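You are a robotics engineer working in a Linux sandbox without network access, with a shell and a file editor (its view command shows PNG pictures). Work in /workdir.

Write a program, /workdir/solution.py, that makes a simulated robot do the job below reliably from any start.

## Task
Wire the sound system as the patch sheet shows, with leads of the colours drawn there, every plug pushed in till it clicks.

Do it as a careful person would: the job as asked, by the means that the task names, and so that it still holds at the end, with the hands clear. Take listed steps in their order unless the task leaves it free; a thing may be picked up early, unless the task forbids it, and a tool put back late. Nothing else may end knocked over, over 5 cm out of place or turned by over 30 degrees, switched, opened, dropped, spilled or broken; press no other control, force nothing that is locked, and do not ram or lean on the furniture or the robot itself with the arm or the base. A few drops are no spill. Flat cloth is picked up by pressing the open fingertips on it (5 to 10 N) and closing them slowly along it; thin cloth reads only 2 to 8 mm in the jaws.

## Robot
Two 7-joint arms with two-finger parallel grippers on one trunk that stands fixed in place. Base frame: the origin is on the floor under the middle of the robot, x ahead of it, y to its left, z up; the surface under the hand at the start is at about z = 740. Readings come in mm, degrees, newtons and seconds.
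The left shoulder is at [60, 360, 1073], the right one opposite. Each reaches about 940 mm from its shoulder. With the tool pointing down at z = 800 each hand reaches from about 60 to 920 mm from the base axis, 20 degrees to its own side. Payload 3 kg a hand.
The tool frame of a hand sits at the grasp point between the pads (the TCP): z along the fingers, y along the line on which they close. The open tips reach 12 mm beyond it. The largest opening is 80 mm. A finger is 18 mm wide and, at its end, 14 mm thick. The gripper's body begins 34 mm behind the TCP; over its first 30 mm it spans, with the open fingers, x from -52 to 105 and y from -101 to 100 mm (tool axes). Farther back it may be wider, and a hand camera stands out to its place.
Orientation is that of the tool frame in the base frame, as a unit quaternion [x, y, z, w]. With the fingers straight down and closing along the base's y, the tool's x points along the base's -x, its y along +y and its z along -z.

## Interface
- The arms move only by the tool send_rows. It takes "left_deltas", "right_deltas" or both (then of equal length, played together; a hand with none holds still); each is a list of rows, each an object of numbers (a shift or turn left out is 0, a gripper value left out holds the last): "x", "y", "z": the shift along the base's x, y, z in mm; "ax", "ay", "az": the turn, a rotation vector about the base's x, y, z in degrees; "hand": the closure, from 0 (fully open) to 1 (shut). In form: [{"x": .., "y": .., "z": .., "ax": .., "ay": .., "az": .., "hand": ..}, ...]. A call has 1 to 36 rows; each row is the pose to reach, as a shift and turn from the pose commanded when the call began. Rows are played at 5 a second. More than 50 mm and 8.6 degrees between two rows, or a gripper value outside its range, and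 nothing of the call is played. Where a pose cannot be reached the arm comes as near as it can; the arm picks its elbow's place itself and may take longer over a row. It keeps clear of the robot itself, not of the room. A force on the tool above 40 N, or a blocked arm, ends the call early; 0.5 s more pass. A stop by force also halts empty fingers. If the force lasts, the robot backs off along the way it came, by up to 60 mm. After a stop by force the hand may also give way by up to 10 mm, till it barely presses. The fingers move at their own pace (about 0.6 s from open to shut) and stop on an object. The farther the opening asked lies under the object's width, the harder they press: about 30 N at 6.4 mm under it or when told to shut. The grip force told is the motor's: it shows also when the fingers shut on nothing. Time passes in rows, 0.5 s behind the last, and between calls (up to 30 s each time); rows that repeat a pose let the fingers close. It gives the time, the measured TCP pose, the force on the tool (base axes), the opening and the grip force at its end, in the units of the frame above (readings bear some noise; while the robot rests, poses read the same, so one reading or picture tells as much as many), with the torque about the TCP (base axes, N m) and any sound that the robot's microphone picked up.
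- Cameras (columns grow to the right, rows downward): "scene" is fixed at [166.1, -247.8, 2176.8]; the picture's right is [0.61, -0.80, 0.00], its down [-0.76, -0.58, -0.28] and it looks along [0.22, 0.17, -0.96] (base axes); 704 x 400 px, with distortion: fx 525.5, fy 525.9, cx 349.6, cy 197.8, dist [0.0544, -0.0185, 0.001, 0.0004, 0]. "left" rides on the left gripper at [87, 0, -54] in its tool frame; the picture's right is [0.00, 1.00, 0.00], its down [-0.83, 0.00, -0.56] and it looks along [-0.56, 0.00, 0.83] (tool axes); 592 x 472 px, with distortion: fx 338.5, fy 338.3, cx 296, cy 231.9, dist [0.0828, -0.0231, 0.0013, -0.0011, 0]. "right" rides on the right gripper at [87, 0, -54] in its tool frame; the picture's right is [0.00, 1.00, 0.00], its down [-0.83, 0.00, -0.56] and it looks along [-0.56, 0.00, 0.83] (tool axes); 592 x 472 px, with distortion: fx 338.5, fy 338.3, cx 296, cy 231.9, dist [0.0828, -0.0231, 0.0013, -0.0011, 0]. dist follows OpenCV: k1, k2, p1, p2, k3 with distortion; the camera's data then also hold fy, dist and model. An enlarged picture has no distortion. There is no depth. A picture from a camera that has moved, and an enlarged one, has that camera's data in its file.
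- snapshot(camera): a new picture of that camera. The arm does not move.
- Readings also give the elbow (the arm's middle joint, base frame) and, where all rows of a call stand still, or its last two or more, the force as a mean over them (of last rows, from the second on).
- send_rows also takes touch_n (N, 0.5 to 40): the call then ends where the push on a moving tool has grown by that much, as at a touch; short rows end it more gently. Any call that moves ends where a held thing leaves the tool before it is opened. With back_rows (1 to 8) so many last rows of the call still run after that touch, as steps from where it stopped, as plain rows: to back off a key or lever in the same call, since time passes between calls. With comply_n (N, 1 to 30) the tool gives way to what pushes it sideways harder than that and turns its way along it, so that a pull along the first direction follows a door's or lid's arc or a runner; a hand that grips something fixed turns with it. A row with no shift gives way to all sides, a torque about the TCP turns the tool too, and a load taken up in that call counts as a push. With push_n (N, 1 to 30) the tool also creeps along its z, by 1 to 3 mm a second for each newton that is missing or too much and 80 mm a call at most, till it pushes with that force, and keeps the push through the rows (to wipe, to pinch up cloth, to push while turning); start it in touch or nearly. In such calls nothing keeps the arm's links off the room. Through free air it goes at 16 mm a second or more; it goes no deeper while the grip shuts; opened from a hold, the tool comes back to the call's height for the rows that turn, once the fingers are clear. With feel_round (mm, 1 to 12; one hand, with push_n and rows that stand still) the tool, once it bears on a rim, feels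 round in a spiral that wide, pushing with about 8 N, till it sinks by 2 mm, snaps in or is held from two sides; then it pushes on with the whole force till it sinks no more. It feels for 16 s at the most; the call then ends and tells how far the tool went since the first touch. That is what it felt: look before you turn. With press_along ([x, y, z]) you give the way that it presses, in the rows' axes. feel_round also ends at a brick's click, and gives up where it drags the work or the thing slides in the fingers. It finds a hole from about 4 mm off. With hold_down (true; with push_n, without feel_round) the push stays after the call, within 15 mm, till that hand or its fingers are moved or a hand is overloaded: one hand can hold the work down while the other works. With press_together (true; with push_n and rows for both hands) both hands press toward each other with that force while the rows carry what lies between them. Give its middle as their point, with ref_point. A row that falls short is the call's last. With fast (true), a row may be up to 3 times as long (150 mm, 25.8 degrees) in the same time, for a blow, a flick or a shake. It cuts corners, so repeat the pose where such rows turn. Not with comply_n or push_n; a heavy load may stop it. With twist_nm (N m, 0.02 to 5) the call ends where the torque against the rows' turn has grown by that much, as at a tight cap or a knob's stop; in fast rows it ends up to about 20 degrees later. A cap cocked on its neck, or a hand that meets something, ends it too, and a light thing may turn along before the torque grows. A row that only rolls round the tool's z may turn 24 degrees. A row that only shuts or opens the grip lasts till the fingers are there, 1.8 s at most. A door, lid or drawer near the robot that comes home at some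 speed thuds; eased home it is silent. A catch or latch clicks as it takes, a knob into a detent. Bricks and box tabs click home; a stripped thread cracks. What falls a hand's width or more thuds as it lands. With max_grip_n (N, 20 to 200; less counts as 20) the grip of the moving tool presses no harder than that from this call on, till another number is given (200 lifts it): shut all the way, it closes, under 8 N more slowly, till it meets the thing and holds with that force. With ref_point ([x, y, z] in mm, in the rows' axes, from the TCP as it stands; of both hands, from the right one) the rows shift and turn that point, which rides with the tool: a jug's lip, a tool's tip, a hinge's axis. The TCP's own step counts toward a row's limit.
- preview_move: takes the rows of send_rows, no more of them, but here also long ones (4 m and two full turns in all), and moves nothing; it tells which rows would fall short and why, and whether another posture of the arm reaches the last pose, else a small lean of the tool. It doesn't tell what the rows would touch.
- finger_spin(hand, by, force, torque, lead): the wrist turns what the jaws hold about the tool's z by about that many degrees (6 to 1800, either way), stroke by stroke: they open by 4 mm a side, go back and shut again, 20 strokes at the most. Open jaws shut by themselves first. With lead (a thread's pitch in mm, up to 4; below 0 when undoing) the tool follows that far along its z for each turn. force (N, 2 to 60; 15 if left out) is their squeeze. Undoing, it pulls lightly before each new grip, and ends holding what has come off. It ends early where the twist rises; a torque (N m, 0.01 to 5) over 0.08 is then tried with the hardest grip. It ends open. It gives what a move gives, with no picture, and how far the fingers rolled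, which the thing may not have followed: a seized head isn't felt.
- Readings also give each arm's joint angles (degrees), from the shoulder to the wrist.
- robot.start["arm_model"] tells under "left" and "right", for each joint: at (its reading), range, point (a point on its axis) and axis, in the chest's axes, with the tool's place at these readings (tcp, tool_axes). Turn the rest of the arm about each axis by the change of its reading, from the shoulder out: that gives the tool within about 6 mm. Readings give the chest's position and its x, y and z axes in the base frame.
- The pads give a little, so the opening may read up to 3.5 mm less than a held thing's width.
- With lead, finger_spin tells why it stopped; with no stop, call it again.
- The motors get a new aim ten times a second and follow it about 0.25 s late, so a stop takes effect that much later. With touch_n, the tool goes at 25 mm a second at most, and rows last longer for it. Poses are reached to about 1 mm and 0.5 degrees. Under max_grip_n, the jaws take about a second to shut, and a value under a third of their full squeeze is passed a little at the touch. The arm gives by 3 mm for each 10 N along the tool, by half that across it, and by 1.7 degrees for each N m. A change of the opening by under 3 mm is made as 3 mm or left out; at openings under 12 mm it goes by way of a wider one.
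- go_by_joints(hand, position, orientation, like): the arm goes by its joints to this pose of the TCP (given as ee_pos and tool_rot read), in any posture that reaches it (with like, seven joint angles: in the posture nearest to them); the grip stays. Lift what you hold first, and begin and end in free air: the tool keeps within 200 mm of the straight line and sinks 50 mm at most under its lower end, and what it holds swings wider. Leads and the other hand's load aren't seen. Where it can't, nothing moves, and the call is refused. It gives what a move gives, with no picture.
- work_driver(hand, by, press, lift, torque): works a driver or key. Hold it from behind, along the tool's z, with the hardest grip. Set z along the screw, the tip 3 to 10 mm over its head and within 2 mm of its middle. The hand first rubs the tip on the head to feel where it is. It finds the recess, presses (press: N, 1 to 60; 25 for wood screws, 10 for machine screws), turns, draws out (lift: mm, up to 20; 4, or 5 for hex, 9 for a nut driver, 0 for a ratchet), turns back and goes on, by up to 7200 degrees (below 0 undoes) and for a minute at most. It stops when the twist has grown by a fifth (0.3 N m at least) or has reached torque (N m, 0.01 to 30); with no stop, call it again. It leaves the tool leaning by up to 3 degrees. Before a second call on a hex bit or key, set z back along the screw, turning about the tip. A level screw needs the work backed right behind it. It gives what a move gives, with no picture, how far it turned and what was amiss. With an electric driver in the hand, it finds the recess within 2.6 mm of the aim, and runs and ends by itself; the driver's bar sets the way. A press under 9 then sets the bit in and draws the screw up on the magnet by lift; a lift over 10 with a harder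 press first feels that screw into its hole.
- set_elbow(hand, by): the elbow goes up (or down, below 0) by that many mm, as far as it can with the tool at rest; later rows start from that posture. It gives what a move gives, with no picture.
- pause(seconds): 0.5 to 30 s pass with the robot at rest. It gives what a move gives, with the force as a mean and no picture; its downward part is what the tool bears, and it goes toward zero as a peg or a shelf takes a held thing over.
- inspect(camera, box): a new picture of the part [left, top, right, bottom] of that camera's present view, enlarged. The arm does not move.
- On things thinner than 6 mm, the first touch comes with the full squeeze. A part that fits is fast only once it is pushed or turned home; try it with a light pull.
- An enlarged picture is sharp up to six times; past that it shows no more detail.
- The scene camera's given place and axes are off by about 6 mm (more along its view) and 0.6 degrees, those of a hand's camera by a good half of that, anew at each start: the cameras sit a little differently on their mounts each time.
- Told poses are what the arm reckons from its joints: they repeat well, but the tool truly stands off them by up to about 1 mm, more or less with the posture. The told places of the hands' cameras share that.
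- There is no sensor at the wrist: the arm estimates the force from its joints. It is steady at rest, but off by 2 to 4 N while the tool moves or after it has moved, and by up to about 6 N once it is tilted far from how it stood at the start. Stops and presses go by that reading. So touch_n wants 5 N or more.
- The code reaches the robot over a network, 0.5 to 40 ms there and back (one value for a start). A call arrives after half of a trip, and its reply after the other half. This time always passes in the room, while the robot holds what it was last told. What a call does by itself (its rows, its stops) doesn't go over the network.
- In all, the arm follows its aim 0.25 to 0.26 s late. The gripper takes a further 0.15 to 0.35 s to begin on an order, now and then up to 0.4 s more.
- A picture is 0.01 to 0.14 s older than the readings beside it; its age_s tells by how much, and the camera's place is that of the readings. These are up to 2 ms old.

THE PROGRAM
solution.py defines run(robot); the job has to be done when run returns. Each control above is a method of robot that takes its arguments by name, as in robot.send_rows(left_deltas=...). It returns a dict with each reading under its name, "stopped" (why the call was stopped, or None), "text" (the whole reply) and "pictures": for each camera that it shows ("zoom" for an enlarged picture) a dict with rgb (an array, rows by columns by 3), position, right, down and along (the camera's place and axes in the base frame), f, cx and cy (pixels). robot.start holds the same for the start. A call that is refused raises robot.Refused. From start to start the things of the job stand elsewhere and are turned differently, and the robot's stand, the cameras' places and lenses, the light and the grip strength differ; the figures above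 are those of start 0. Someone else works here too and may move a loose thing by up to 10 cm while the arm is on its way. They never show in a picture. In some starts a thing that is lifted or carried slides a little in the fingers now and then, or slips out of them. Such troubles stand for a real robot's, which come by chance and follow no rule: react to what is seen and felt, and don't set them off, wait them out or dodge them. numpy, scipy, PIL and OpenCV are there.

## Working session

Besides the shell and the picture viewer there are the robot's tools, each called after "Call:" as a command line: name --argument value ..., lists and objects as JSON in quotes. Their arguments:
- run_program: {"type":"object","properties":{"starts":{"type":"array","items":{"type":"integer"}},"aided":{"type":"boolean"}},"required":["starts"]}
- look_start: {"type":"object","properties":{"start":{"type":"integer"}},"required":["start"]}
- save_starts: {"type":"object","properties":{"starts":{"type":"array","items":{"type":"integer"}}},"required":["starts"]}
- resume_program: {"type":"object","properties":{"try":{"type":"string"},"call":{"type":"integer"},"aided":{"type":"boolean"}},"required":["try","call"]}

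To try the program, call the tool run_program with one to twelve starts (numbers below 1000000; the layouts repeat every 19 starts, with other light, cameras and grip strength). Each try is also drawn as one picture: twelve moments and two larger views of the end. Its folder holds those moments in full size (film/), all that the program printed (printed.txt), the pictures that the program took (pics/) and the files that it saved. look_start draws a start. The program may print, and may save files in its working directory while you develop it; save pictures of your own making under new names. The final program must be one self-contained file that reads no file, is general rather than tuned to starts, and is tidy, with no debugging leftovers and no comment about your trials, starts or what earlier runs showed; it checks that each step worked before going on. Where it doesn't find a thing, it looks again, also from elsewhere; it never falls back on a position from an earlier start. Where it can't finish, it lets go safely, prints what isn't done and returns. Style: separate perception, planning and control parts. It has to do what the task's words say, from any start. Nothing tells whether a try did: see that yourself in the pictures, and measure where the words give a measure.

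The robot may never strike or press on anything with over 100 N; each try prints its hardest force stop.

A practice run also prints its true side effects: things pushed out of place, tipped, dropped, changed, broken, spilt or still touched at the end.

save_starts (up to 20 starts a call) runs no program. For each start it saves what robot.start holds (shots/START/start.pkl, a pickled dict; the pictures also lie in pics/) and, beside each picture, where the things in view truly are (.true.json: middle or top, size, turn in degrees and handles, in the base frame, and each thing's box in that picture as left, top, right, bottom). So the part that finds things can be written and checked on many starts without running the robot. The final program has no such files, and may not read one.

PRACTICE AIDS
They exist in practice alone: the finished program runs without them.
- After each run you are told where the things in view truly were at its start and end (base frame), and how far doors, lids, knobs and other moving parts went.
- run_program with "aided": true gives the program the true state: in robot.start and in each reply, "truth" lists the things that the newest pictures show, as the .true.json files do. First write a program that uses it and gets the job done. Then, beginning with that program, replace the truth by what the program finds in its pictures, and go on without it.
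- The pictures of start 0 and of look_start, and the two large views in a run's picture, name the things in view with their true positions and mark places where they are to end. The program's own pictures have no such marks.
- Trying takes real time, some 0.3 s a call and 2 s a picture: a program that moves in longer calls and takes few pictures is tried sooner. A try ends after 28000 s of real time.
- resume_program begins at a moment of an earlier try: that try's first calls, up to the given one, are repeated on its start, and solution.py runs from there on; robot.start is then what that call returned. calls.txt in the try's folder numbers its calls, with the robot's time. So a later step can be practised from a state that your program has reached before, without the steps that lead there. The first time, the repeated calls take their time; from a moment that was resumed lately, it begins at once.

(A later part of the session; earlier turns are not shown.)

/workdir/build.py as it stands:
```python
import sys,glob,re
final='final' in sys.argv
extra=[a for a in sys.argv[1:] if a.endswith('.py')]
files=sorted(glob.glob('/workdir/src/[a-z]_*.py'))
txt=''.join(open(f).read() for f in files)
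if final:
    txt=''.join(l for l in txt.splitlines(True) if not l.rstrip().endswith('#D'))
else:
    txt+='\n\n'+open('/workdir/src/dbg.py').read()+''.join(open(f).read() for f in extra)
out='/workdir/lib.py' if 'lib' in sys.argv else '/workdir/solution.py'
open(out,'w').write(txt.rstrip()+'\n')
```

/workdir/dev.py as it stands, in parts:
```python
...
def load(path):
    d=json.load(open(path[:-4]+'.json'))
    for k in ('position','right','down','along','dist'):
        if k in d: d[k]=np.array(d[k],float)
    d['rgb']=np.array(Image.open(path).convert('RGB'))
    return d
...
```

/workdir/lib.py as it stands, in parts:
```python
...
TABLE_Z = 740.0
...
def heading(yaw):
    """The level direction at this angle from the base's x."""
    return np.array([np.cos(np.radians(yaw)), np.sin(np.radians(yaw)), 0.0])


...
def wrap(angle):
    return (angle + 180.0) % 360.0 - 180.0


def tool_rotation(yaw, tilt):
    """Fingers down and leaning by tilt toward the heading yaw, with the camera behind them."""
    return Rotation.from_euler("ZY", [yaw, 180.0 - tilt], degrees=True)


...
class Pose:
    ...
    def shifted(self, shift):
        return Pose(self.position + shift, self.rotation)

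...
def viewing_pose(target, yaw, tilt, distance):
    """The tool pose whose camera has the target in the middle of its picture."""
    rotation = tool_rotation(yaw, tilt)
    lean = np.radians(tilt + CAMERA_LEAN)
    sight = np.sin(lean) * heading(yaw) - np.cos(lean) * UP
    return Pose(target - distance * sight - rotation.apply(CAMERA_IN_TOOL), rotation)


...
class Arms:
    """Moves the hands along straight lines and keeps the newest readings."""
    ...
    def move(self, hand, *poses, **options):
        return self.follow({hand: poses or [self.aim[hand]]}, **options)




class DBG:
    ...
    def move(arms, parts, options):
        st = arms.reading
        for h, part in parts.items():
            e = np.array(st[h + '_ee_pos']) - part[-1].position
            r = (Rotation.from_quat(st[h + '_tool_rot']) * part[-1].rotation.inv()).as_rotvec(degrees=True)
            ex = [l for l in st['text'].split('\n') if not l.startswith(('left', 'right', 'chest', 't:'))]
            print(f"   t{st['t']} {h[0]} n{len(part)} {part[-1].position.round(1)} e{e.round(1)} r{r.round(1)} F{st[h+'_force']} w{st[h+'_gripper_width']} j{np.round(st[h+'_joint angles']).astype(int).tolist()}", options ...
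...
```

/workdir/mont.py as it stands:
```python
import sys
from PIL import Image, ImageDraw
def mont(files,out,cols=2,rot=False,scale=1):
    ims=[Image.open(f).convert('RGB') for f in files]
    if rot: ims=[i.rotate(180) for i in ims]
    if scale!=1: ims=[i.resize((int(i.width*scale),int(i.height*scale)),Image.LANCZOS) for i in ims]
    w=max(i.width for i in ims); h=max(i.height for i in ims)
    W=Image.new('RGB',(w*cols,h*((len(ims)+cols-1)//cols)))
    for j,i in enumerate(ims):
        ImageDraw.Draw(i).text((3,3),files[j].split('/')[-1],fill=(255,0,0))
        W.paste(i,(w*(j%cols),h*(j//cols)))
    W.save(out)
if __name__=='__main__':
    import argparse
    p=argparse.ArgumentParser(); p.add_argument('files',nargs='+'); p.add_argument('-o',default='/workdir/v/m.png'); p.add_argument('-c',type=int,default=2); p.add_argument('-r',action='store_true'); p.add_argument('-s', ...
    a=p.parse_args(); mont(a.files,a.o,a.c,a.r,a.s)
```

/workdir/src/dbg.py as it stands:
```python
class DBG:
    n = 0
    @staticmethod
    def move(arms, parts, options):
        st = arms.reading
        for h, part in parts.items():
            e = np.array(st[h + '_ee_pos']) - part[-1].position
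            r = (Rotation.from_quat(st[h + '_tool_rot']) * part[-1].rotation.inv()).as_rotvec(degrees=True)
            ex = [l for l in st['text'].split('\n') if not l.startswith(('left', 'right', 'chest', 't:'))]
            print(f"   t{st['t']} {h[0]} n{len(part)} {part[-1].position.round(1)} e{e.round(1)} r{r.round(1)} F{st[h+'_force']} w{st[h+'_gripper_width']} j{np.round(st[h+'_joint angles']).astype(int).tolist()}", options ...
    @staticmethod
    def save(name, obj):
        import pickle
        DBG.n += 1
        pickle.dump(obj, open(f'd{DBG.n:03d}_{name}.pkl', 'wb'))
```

View /workdir/v/m.png

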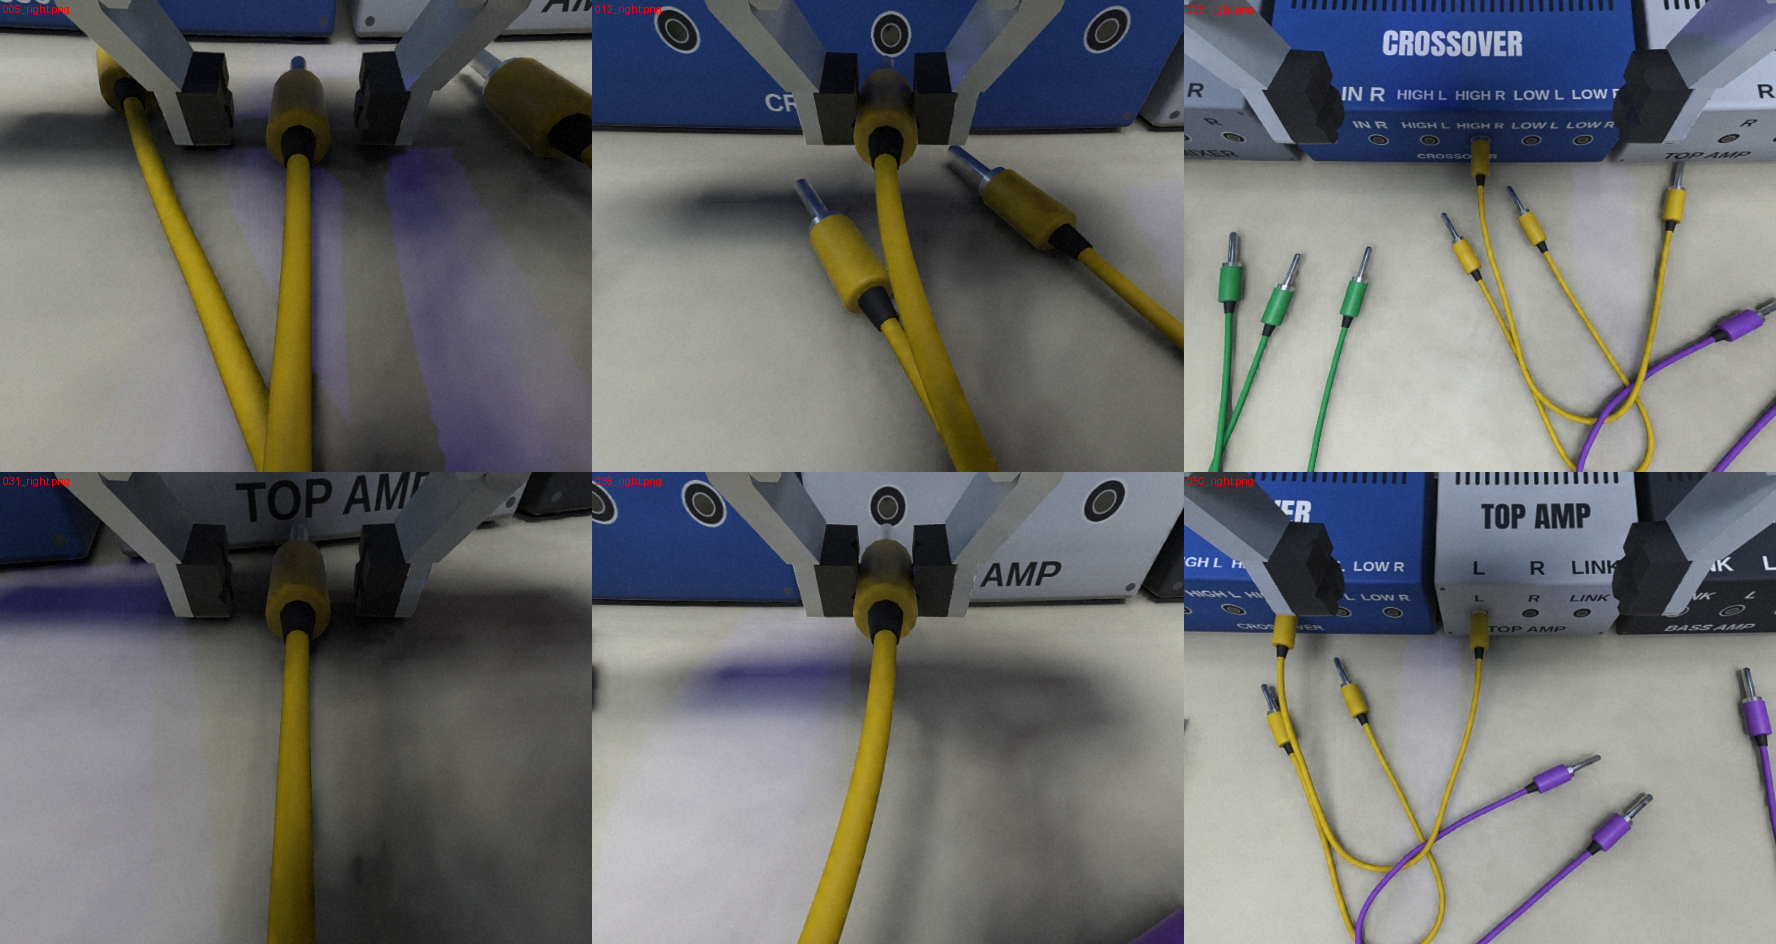

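```bash
cd /workdir && sed -n 20,34p runs/005_start0/calls.txt | cut -c1-150; cat > t_exp.py <<'EOF'


def plugs_true(arms):
    out = []
    for t in arms.truth:
        if t['name'] == 'jack plug':
            out.append((np.round(t['centre']).astype(int).tolist(), round(wrap(t['yaw'] + 90))))
    return out


def run(robot):
    arms = Arms(robot)
    h = 'right'
    def top(y=-120):
        arms.move(h, viewing_pose(np.array([480., y, TABLE_Z]), 0, -25, 400), opening=80, rest=1)
        r = robot.snapshot(camera=h); arms.truth = r['truth']; print(plugs_true(arms))
    def pick(p, yaw, z=754.5, w=30):
        R = tool_rotation(yaw, 12)
        arms.move(h, Pose(np.r_[p, 850.], R), opening=w, rest=1)
        arms.move(h, Pose(np.r_[p, z + 15], R))
        arms.move(h, Pose(np.r_[p, z], R), stride=5, touch_n=10)
        arms.move(h, opening=0)
    def drop(p, yaw, z=755.5):
        R = tool_rotation(yaw, 12)
        arms.move(h, arms.aim[h].shifted([0, 0, 12]), Pose(np.r_[p, z + 12], R), Pose(np.r_[p, z], R), stride=20, rest=2)
        arms.move(h, opening=26)
        arms.move(h, Pose(np.r_[p, 850.], R))
    top()
    pick([592.5, -189.7], -8)
    drop([480, -190.], -8)
    top()
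    robot.pause(seconds=10)
    top()
    # the other yellow lead: grip its cord 60 mm behind the barrel
    p = np.array([581., -51]) - 75 * heading(27)[:2]
    pick(p, 27, z=753.0, w=16)
    robot.snapshot(camera=h)
    R = tool_rotation(27, 12)
    arms.move(h, arms.aim[h].shifted([0, 0, 12]), rest=2)
    robot.snapshot(camera=h)
    arms.move(h, arms.aim[h].shifted([0, 0, 50]), rest=2)
    r = robot.snapshot(camera=h); arms.truth = r['truth']; print(plugs_true(arms))
    robot.snapshot(camera='scene')
    arms.move(h, arms.aim[h].shifted([0, 0, -62]), rest=2)
    drop(p - [60, 40], 0, 753.5)
    top()
EOF
python3 build.py t_exp.py
```

```text
20 25.1 s send_rows
21 26.8 s send_rows
22 26.8 s snapshot
23 26.9 s snapshot
24 29.0 s send_rows
25 32.8 s send_rows
26 32.8 s snapshot
27 34.1 s send_rows
28 35.2 s send_rows
29 35.3 s snapshot
30 36.8 s send_rows
31 38.1 s send_rows
32 38.2 s snapshot
33 38.2 s inspect
34 39.1 s send_rows
```

Call:
resume_program --try "005_start0" --call 26 --aided true

```text
start 0: the program ran to its end; ended at 74 s after 30 calls; force stops 0; side effects: none; picture: runs/007_start0/film.png
truly, at the start (base frame, mm): jack lead middle [399.0, 239.0, 745.0]; jack plug middle [544.0, 281.0, 748.0], turned -86.0 degrees; jack plug middle [530.0, 215.0, 748.0], turned -82.0 degrees; jack lead middle [378.0, 160.0, 745.0]; jack plug middle [510.0, 167.0, 748.0], turned -104.0 degrees; jack plug middle [517.0, 103.0, 748.0], turned -102.0 degrees; jack lead middle [444.0, -84.0, 743.0]; jack plug middle [554.0, 11.0, 748.0], turned -61.0 degrees; jack plug middle [580.0, -52.0, 748.0], turned -64.0 degrees; jack lead middle [419.0, -157.0, 746.0]; jack plug middle [553.0, -115.0, 748.0], turned -88.0 degrees; jack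 plug middle [562.0, -182.0, 748.0], turned -87.0 degrees; jack lead middle [350.0, -220.0, 745.0]; jack plug middle [492.0, -235.0, 748.0], turned -106.0 degrees; jack plug middle [469.0, -298.0, 748.0], turned -111.0 degrees; jack lead middle [428.0, -460.0, 743.0]
truly, at the end (base frame, mm): jack lead middle [399.0, 239.0, 745.0]; jack plug middle [544.0, 281.0, 748.0], turned -86.0 degrees; jack plug middle [530.0, 215.0, 748.0], turned -82.0 degrees; jack lead middle [378.0, 160.0, 745.0]; jack plug middle [510.0, 167.0, 748.0], turned -104.0 degrees; jack plug middle [517.0, 103.0, 748.0], turned -102.0 degrees; jack lead middle [395.0, -83.0, 743.0]; jack plug middle [534.0, -9.0, 748.0], turned -71.0 degrees; jack plug middle [528.0, -125.0, 748.0], turned -90.0 degrees; jack lead middle [452.0, -47.0, 758.0]; jack plug middle [634.0, -7.0, 787.0], turned -90.0 degrees; jack plug middle [487.0, -205.0, 748.0], turned -135.0 degrees; jack lead middle [396.0, -161.0, 747.0]; jack plug middle [495.0, -247.0, 748.0], turned -147.0 degrees; jack plug middle [461.0, -295.0, 748.0], turned -145.0 degrees; jack lead middle [428.0, -460.0, 743.0]
6, 11, 84, 23]  
[([544, 281, 748], 4), ([530, 215, 748], 8), ([510, 167, 748], -14), ([517, 103, 748], -12), ([554, 11, 748], 29), ([581, -51, 748], 27), ([634, -7, 787], 0), ([491, -199, 748], -44), ([494, -245, 748], -63), ([462, -295, 748], -50)]
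   t58.9 r n2 [ 473.5 -120.  1049.4] e[-0.8 -0.4 -0.2] r[-0.2 -0.2 -0.4] F[-1.6, -2.0, -1.0] w80.0 j[26, 3, 0, 116, 11, 84, 23]  
[([544, 281, 748], 4), ([530, 215, 748], 8), ([510, 167, 748], -14), ([517, 103, 748], -12), ([554, 11, 748], 29), ([581, -51, 748], 27), ([634, -7, 787], 0), ([491, -199, 748], -44), ([494, -245, 748], -63), ([462, -295, 748], -50)]
   t60.9 r n7 [514.2 -85.  850. ] e[-0.6 -0.2 -0.1] r[ 0.3 -0.1 -0.5] F[0.5, -1.4, 0.7] w16.0 j[30, 17, 1, 139, -5, 12, 9]  
   t61.9 r n2 [514.2 -85.  768. ] e[-0.1 -0.4  0.3] r[ 0.3 -0.1 -0.5] F[0.1, -2.4, 0.4] w16.0 j[31, 30, -1, 136, -6, 2, 10]  
   t63.0 r n3 [514.2 -85.  753. ] e[-0.3  0.4  0.6] r[ 0.3 -0.1 -0.5] F[-0.4, -1.3, 1.9] w16.0 j[32, 32, -1, 135, -6, 0, 10] {'touch_n': 10} 
   t64.4 r n1 [514.2 -85.  753. ] e[-0.1  0.2  0.6] r[ 0.1 -0.1 -0.5] F[1.0, -2.1, 3.6] w4.0 j[32, 32, -1, 135, -6, 0, 10]  
   t65.5 r n3 [514.2 -85.  765. ] e[-0.4 -0.4  0.1] r[ 0.3 -0.1 -0.5] F[0.4, 0.0, -0.4] w4.0 j[32, 30, -1, 136, -6, 1, 10]  
   t66.9 r n4 [514.2 -85.  815. ] e[-0.4 -0.1  0. ] r[ 0.3 -0.1 -0.5] F[-1.9, 0.0, -1.6] w4.0 j[30, 22, 0, 138, -6, 7, 10]  
[([544, 281, 748], 4), ([530, 215, 748], 8), ([510, 167, 748], -14), ([517, 103, 748], -12), ([554, 11, 748], 27), ([580, -52, 795], 24), ([634, -7, 787], 0), ([493, -201, 750], -51), ([493, -246, 748], -69), ([460, -296, 748], -53)]
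   t68.3 r n4 [514.2 -85.  753. ] e[-0.4 -0.1  0.8] r[ 0.1 -0.1 -0.5] F[0.2, -1.2, 2.7] w4.0 j[32, 32, -1, 135, -6, 0, 10]  
   t70.4 r n8 [ 454.2 -125.   753.5] e[-0.7 -0.1  0.1] r[-0.1 -0.  -0.2] F[-1.0, -0.5, 0.2] w4.0 j[50, 28, -15, 147, 6, -4, 32]  
   t71.6 r n1 [ 454.2 -125.   753.5] e[-0.7  0.   0.1] r[-0.1 -0.  -0.1] F[-0.7, 0.4, 1.2] w26.0 j[50, 28, -15, 147, 6, -4, 32]  
   t72.7 r n3 [ 454.2 -125.   850. ] e[-0.4  0.  -0.1] r[ 0.  -0.  -0.2] F[-0.6, -1.0, -1.7] w26.0 j[69, 11, -36, 152, -2, 9, 37]  
   t74.4 r n6 [ 473.5 -120.  1049.4] e[-0.7 -0.4  0.4] r[ 0.  -0.3  0. ] F[-0.3, -2.8, -0.8] w79.6 j[61, 3, -35, 116, 12, 84, 21]  
[([544, 281, 748], 4), ([530, 215, 748], 8), ([510, 167, 748], -14), ([517, 103, 748], -12), ([534, -9, 748], 19), ([528, -125, 748], 0), ([634, -7, 787], 0), ([487, -205, 748], -45), ([495, -247, 748], -57), ([461, -295, 748], -55)]
```

```bash
cd /workdir && head -20 runs/007_start0/printed.txt | cut -c1-250; ls runs/007_start0/pics; python3 mont.py -r -c 3 $(ls runs/007_start0/pics/*_right.png | tail -7 | grep -v xx) $(ls runs/007_start0/pics/*_scene.png | tail -1)
```

```text
   t35.1 r n9 [ 473.5 -120.  1049.4] e[-0.5 -0.4 -0.3] r[ 0.  -0.3 -0.4] F[-1.0, -2.7, -0.8] w80.0 j[9, 3, 17, 116, 10, 84, 23]  
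[([544, 281, 748], 4), ([530, 215, 748], 8), ([510, 167, 748], -14), ([517, 103, 748], -12), ([554, 11, 748], 29), ([581, -51, 748], 27), ([634, -7, 787], 0), ([604, -193, 748], -16), ([490, -238, 748], -63), ([462, -295, 748], -49)]
   t37.1 r n7 [ 592.5 -189.7  850. ] e[-0.4 -0.2 -0.2] r[-0.   0.1 -0.4] F[0.6, -0.7, -0.4] w29.6 j[13, 20, 4, 132, -21, 18, 44]  
   t38.0 r n2 [ 592.5 -189.7  769.5] e[-0.4 -0.9  0.7] r[-0.   0.1 -0.4] F[-0.9, -0.2, -0.5] w29.6 j[17, 32, -2, 129, -26, 9, 49]  
   t39.2 r n3 [ 592.5 -189.7  754.5] e[-0.2 -0.1  0.1] r[-0.   0.1 -0.4] F[0.5, 0.1, 1.7] w29.6 j[18, 35, -3, 128, -26, 7, 50] {'touch_n': 10} 
   t40.3 r n1 [ 592.5 -189.7  754.5] e[-0.7 -0.3  0. ] r[-0.   0.1 -0.4] F[-0.5, -0.2, -0.1] w14.8 j[18, 34, -3, 128, -26, 7, 50]  
   t42.8 r n10 [ 480.  -190.   755.5] e[-1.2  3.3  6.6] r[-0.1 -0.4 -0.2] F[-2.1, 4.4, 15.5] w14.8 j[38, 26, -19, 147, -30, -4, 61]  
   t44.5 r n1 [ 480.  -190.   755.5] e[-1.1  3.   6.9] r[-0.1 -0.4 -0.2] F[-0.8, 0.8, 0.0] w25.6 j[38, 26, -19, 147, -30, -4, 61]  
   t45.6 r n3 [ 480. -190.  850.] e[-0.9 -0.2  0.1] r[-0.1 -0.4 -0.2] F[-0.7, 0.4, -1.1] w25.6 j[31, 8, -11, 152, -26, 10, 53]  
   t47.4 r n6 [ 473.5 -120.  1049.4] e[-1.  -0.3 -0.1] r[-0.1 -0.3 -0.3] F[-1.7, -2.0, -0.9] w80.0 j[26, 3, 0, 116, 11, 84, 23]  
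[([544, 281, 748], 4), ([530, 215, 748], 8), ([510, 167, 748], -14), ([517, 103, 748], -12), ([554, 11, 748], 29), ([581, -51, 748], 27), ([634, -7, 787], 0), ([491, -199, 748], -44), ([494, -245, 748], -63), ([462, -295, 748], -50)]
   t58.9 r n2 [ 473.5 -120.  1049.4] e[-0.8 -0.4 -0.2] r[-0.2 -0.2 -0.4] F[-1.6, -2.0, -1.0] w80.0 j[26, 3, 0, 116, 11, 84, 23]  
[([544, 281, 748], 4), ([530, 215, 748], 8), ([510, 167, 748], -14), ([517, 103, 748], -12), ([554, 11, 748], 29), ([581, -51, 748], 27), ([634, -7, 787], 0), ([491, -199, 748], -44), ([494, -245, 748], -63), ([462, -295, 748], -50)]
   t60.9 r n7 [514.2 -85.  850. ] e[-0.6 -0.2 -0.1] r[ 0.3 -0.1 -0.5] F[0.5, -1.4, 0.7] w16.0 j[30, 17, 1, 139, -5, 12, 9]  
   t61.9 r n2 [514.2 -85.  768. ] e[-0.1 -0.4  0.3] r[ 0.3 -0.1 -0.5] F[0.1, -2.4, 0.4] w16.0 j[31, 30, -1, 136, -6, 2, 10]  
   t63.0 r n3 [514.2 -85.  753. ] e[-0.3  0.4  0.6] r[ 0.3 -0.1 -0.5] F[-0.4, -1.3, 1.9] w16.0 j[32, 32, -1, 135, -6, 0, 10] {'touch_n': 10} 
   t64.4 r n1 [514.2 -85.  753. ] e[-0.1  0.2  0.6] r[ 0.1 -0.1 -0.5] F[1.0, -2.1, 3.6] w4.0 j[32, 32, -1, 135, -6, 0, 10]  
   t65.5 r n3 [514.2 -85.  765. ] e[-0.4 -0.4  0.1] r[ 0.3 -0.1 -0.5] F[0.4, 0.0, -0.4] w4.0 j[32, 30, -1, 136, -6, 1, 10]  
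   t66.9 r n4 [514.2 -85.  815. ] e[-0.4 -0.1  0. ] r[ 0.3 -0.1 -0.5] F[-1.9, 0.0, -1.6] w4.0 j[30, 22, 0, 138, -6, 7, 10]  
[([544, 281, 748], 4), ([530, 215, 748], 8), ([510, 167, 748], -14), ([517, 103, 748], -12), ([554, 11, 748], 27), ([580, -52, 795], 24), ([634, -7, 787], 0), ([493, -201, 750], -51), ([493, -246, 748], -69), ([460, -296, 748], -53)]
032_right.json
032_right.png
034_right.json
034_right.png
045_right.json
045_right.png
049_right.json
049_right.png
055_right.json
055_right.png
057_right.json
057_right.png
059_right.json
059_right.png
060_scene.json
060_scene.png
067_right.json
067_right.png
```

View /workdir/v/m.png

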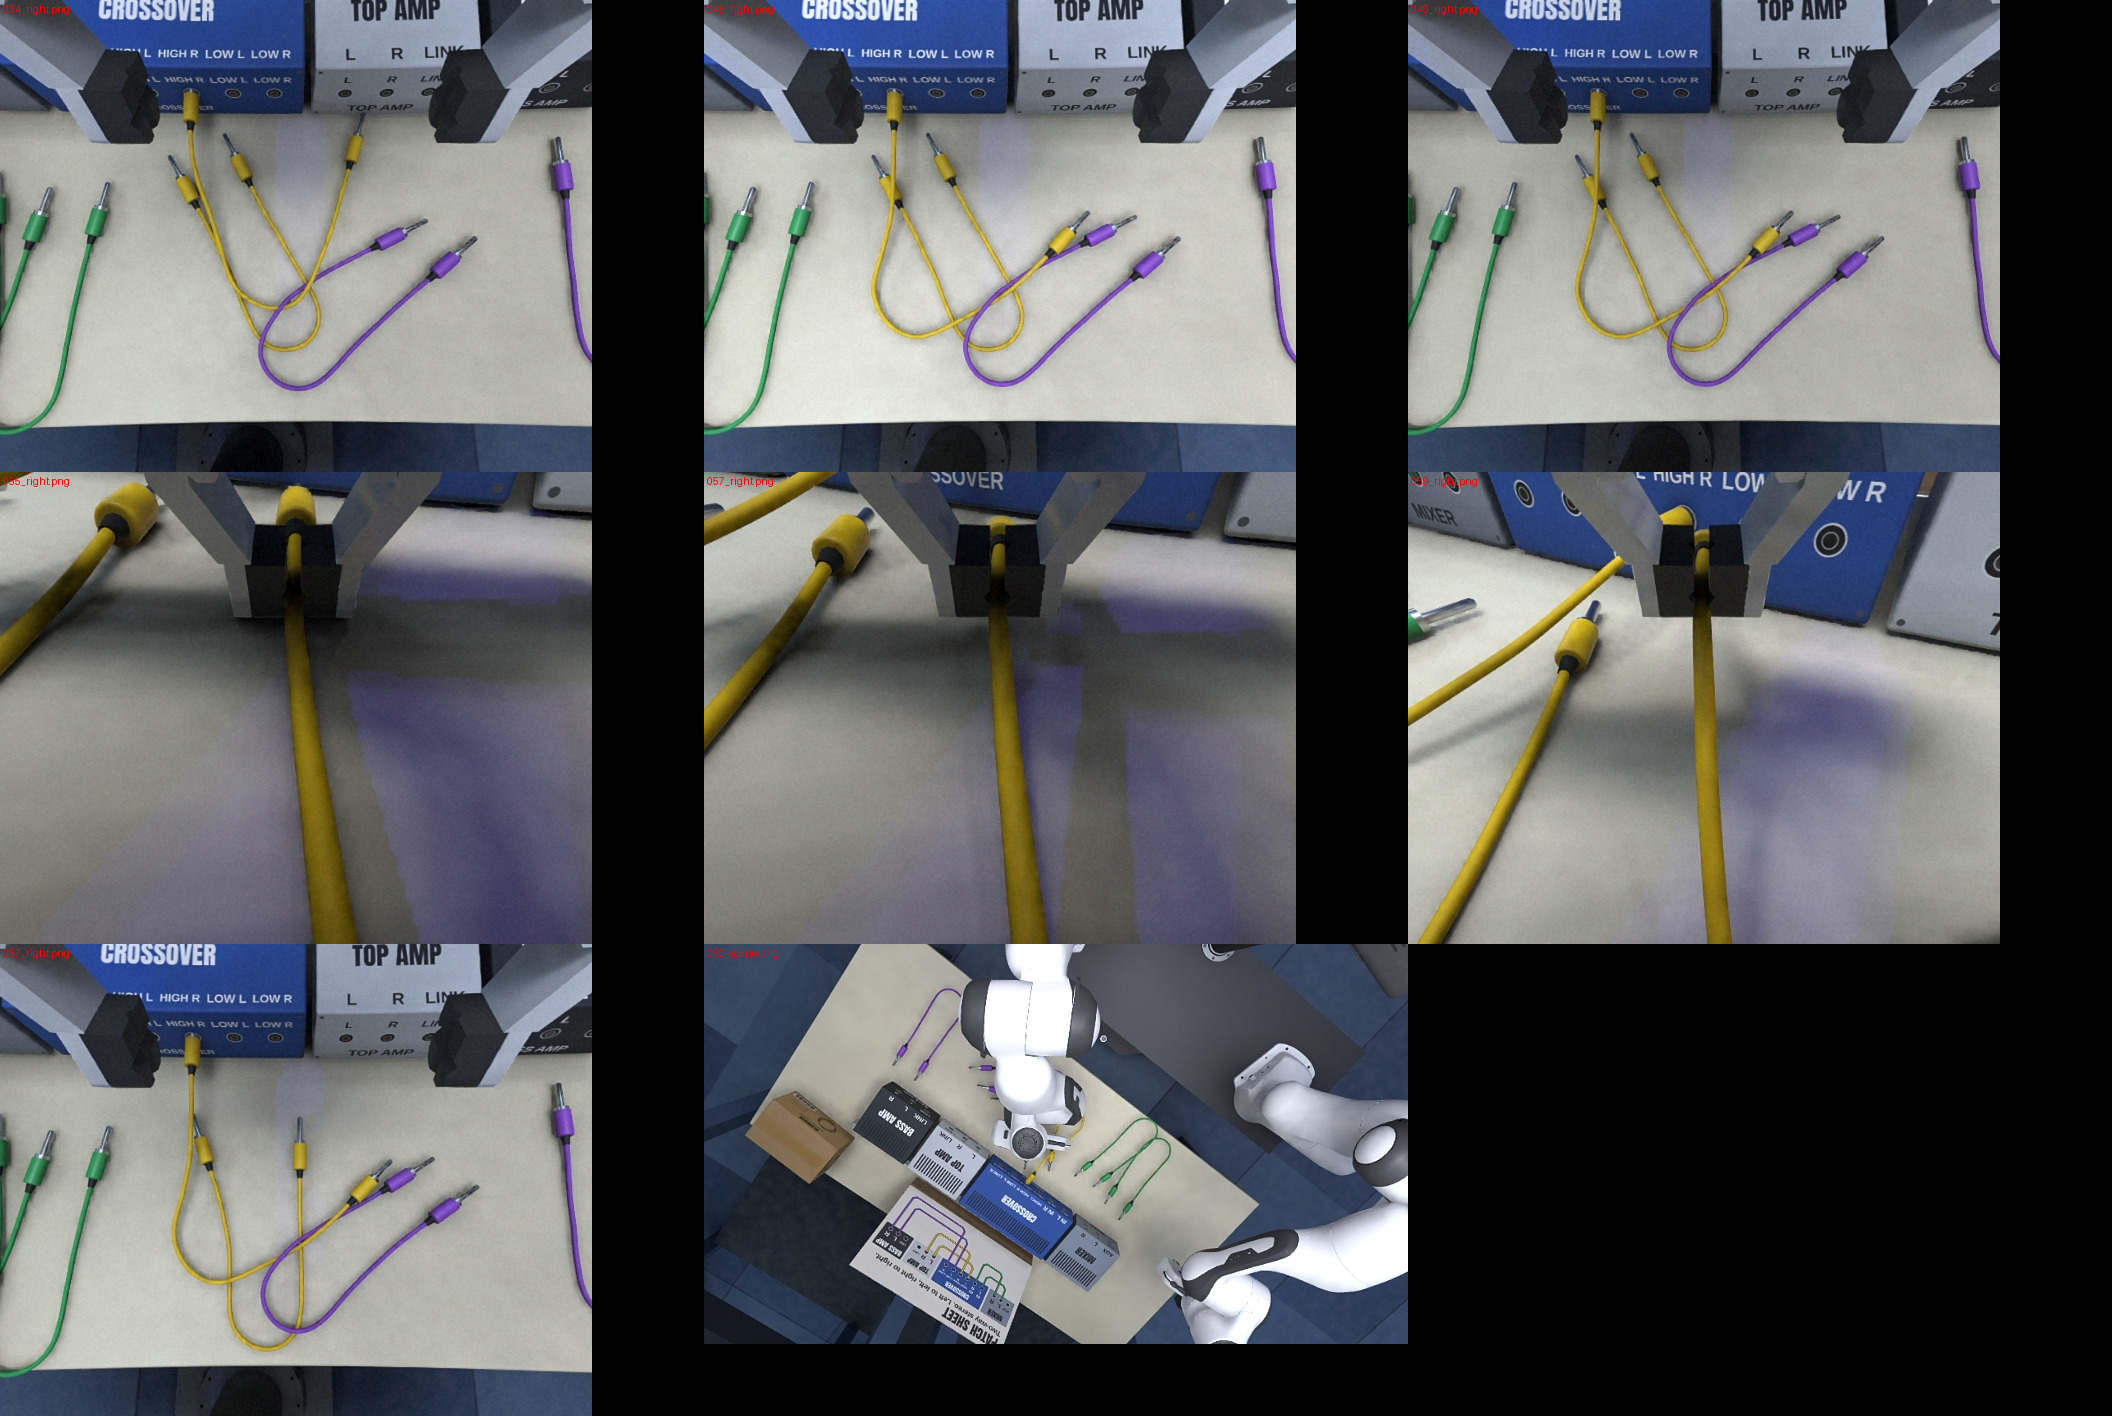

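```bash
cd /workdir && df -h . | tail -1; python3 -c "
import pickle,numpy as np
for i in (0,5,13,18):
    s=pickle.load(open(f'shots/{i}/start.pkl','rb'))
    print(i,s['chest position'],s['left_ee_pos'],s['right_ee_pos'],s['left_joint angles'])
    if i==0:
        print(s.keys()); print(s['arm_model'])
    print(s['arm_model']['left']['joints'][1] if 'joints' in s['arm_model']['left'] else '')
"; ls runs/007_start0/pics | head -3; cat runs/007_start0/pics/034_right.json
```

```text
/dev/vda        252G  1.6G   80G   2% /
0 [-0.1, 0.1, 1073.2] [578.7, 230.0, 1029.5] [545.4, -273.3, 1082.2] [9.3, 0.4, 4.8, 124.5, -0.1, 55.1, 14.2]
dict_keys(['stopped', 'text', 't', 'left_ee_pos', 'left_tool_rot', 'left_force', 'left_torque', 'left_gripper_width', 'left_grip_force', 'left_joint angles', 'left_elbow', 'right_ee_pos', 'right_tool_rot', 'right_force', 'right_torque', 'right_gripper_width', 'right_grip_force', 'right_joint angles', 'right_elbow', 'chest position', 'chest axes', 'pictures', 'arm_model'])
{'left': {'at': [9.29, 0.36, 4.81, 124.53, -0.07, 55.12, 14.16], 'range': [[-164.0, 164.0], [-99.0, 99.0], [-164.0, 164.0], [6.0, 174.0], [-164.0, 164.0], [-33.0, 179.0], [-209.0, 119.0]], 'point': [[60.0, 360.0, 0.0], [60.0, 360.0, 0.0], [61.9, 359.7, 316.0], [142.0, 339.6, 315.5], [493.2, 251.3, 163.6], [493.2, 251.3, 163.6], [578.5, 229.8, 56.5]], 'axis': [[0.0, 0.0, -1.0], [0.1614, 0.9869, 0.0], [-0.0061, 0.001, -1.0], [0.2436, 0.9699, -0.0005], [-0.7955, 0.2001, 0.5719], [0.2442, 0.9697, 0.0004], [0.0, -0.0004, 1.0]], 'slides': [False, False, False, False, False, False, False], 'tcp': [578.5, 229.9, -43.5], 'tool_axes': [[-1.0, -0.0005, 0.0], [-0.0005, 1.0, 0.0004], [0.0, 0.0004, -1.0]]}, 'right': {'at': [5.53, -9.78, 4.38, 128.03, 0.91, 61.76, 9.49], 'range': [[-164.0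, 164.0], [-99.0, 99.0], [-164.0, 164.0], [6.0, 174.0], [-164.0, 164.0], [-33.0, 179.0], [-209.0, 119.0]], 'point': [[60.0, -360.0, 0.0], [60.0, -360.0, 0.0], [6.6, -365.2, 311.4], [86.6, -351.1, 325.4], [458.6, -288.0, 216.1], [458.6, -288.0, 216.1], [545.3, -273.5, 109.1]], 'axis': [[0.0, 0.0, 1.0], [-0.0963, 0.9954, 0.0], [-0.1691, -0.0164, 0.9855], [-0.1709, 0.9852, -0.013], [0.8687, 0.1445, -0.4737], [-0.1635, 0.9865, 0.001], [-0.0007, 0.0009, -1.0]], 'slides': [False, False, False, False, False, False, False], 'tcp': [545.3, -273.4, 9.1], 'tool_axes': [[-1.0, 0.0013, 0.0007], [0.0013, 1.0, 0.0009], [-0.0007, 0.0009, -1.0]]}}

5 [0.0, 0.1, 1073.1] [552.2, 419.3, 1110.2] [406.3, -60.1, 1087.3] [-6.6, -10.5, -0.2, 124.6, 0.0, 65.9, -6.8]

13 [-0.1, -0.1, 1073.1] [599.3, 342.5, 1025.2] [575.4, -258.4, 1121.2] [1.8, 1.5, 0.1, 123.8, 0.0, 54.8, 1.9]

18 [-0.0, 0.1, 1073.2] [571.7, 367.3, 1019.8] [483.6, -37.0, 1031.7] [-0.6, -2.7, -0.2, 129.8, 0.0, 52.9, -0.8]

032_right.json
032_right.png
034_right.json
{"position": [417.3, -119.0, 1134.7], "right": [0.0062, 1.0, -0.0008], "down": [0.9864, -0.006, 0.1643], "along": [0.1643, -0.0018, -0.9865], "f": 338.5, "cx": 296.0, "cy": 231.9, "fy": 338.3, "dist": [0.0828, -0.0231, 0.0013, -0.0011, 0], "model": "radial", "age_s": 0.082}
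```

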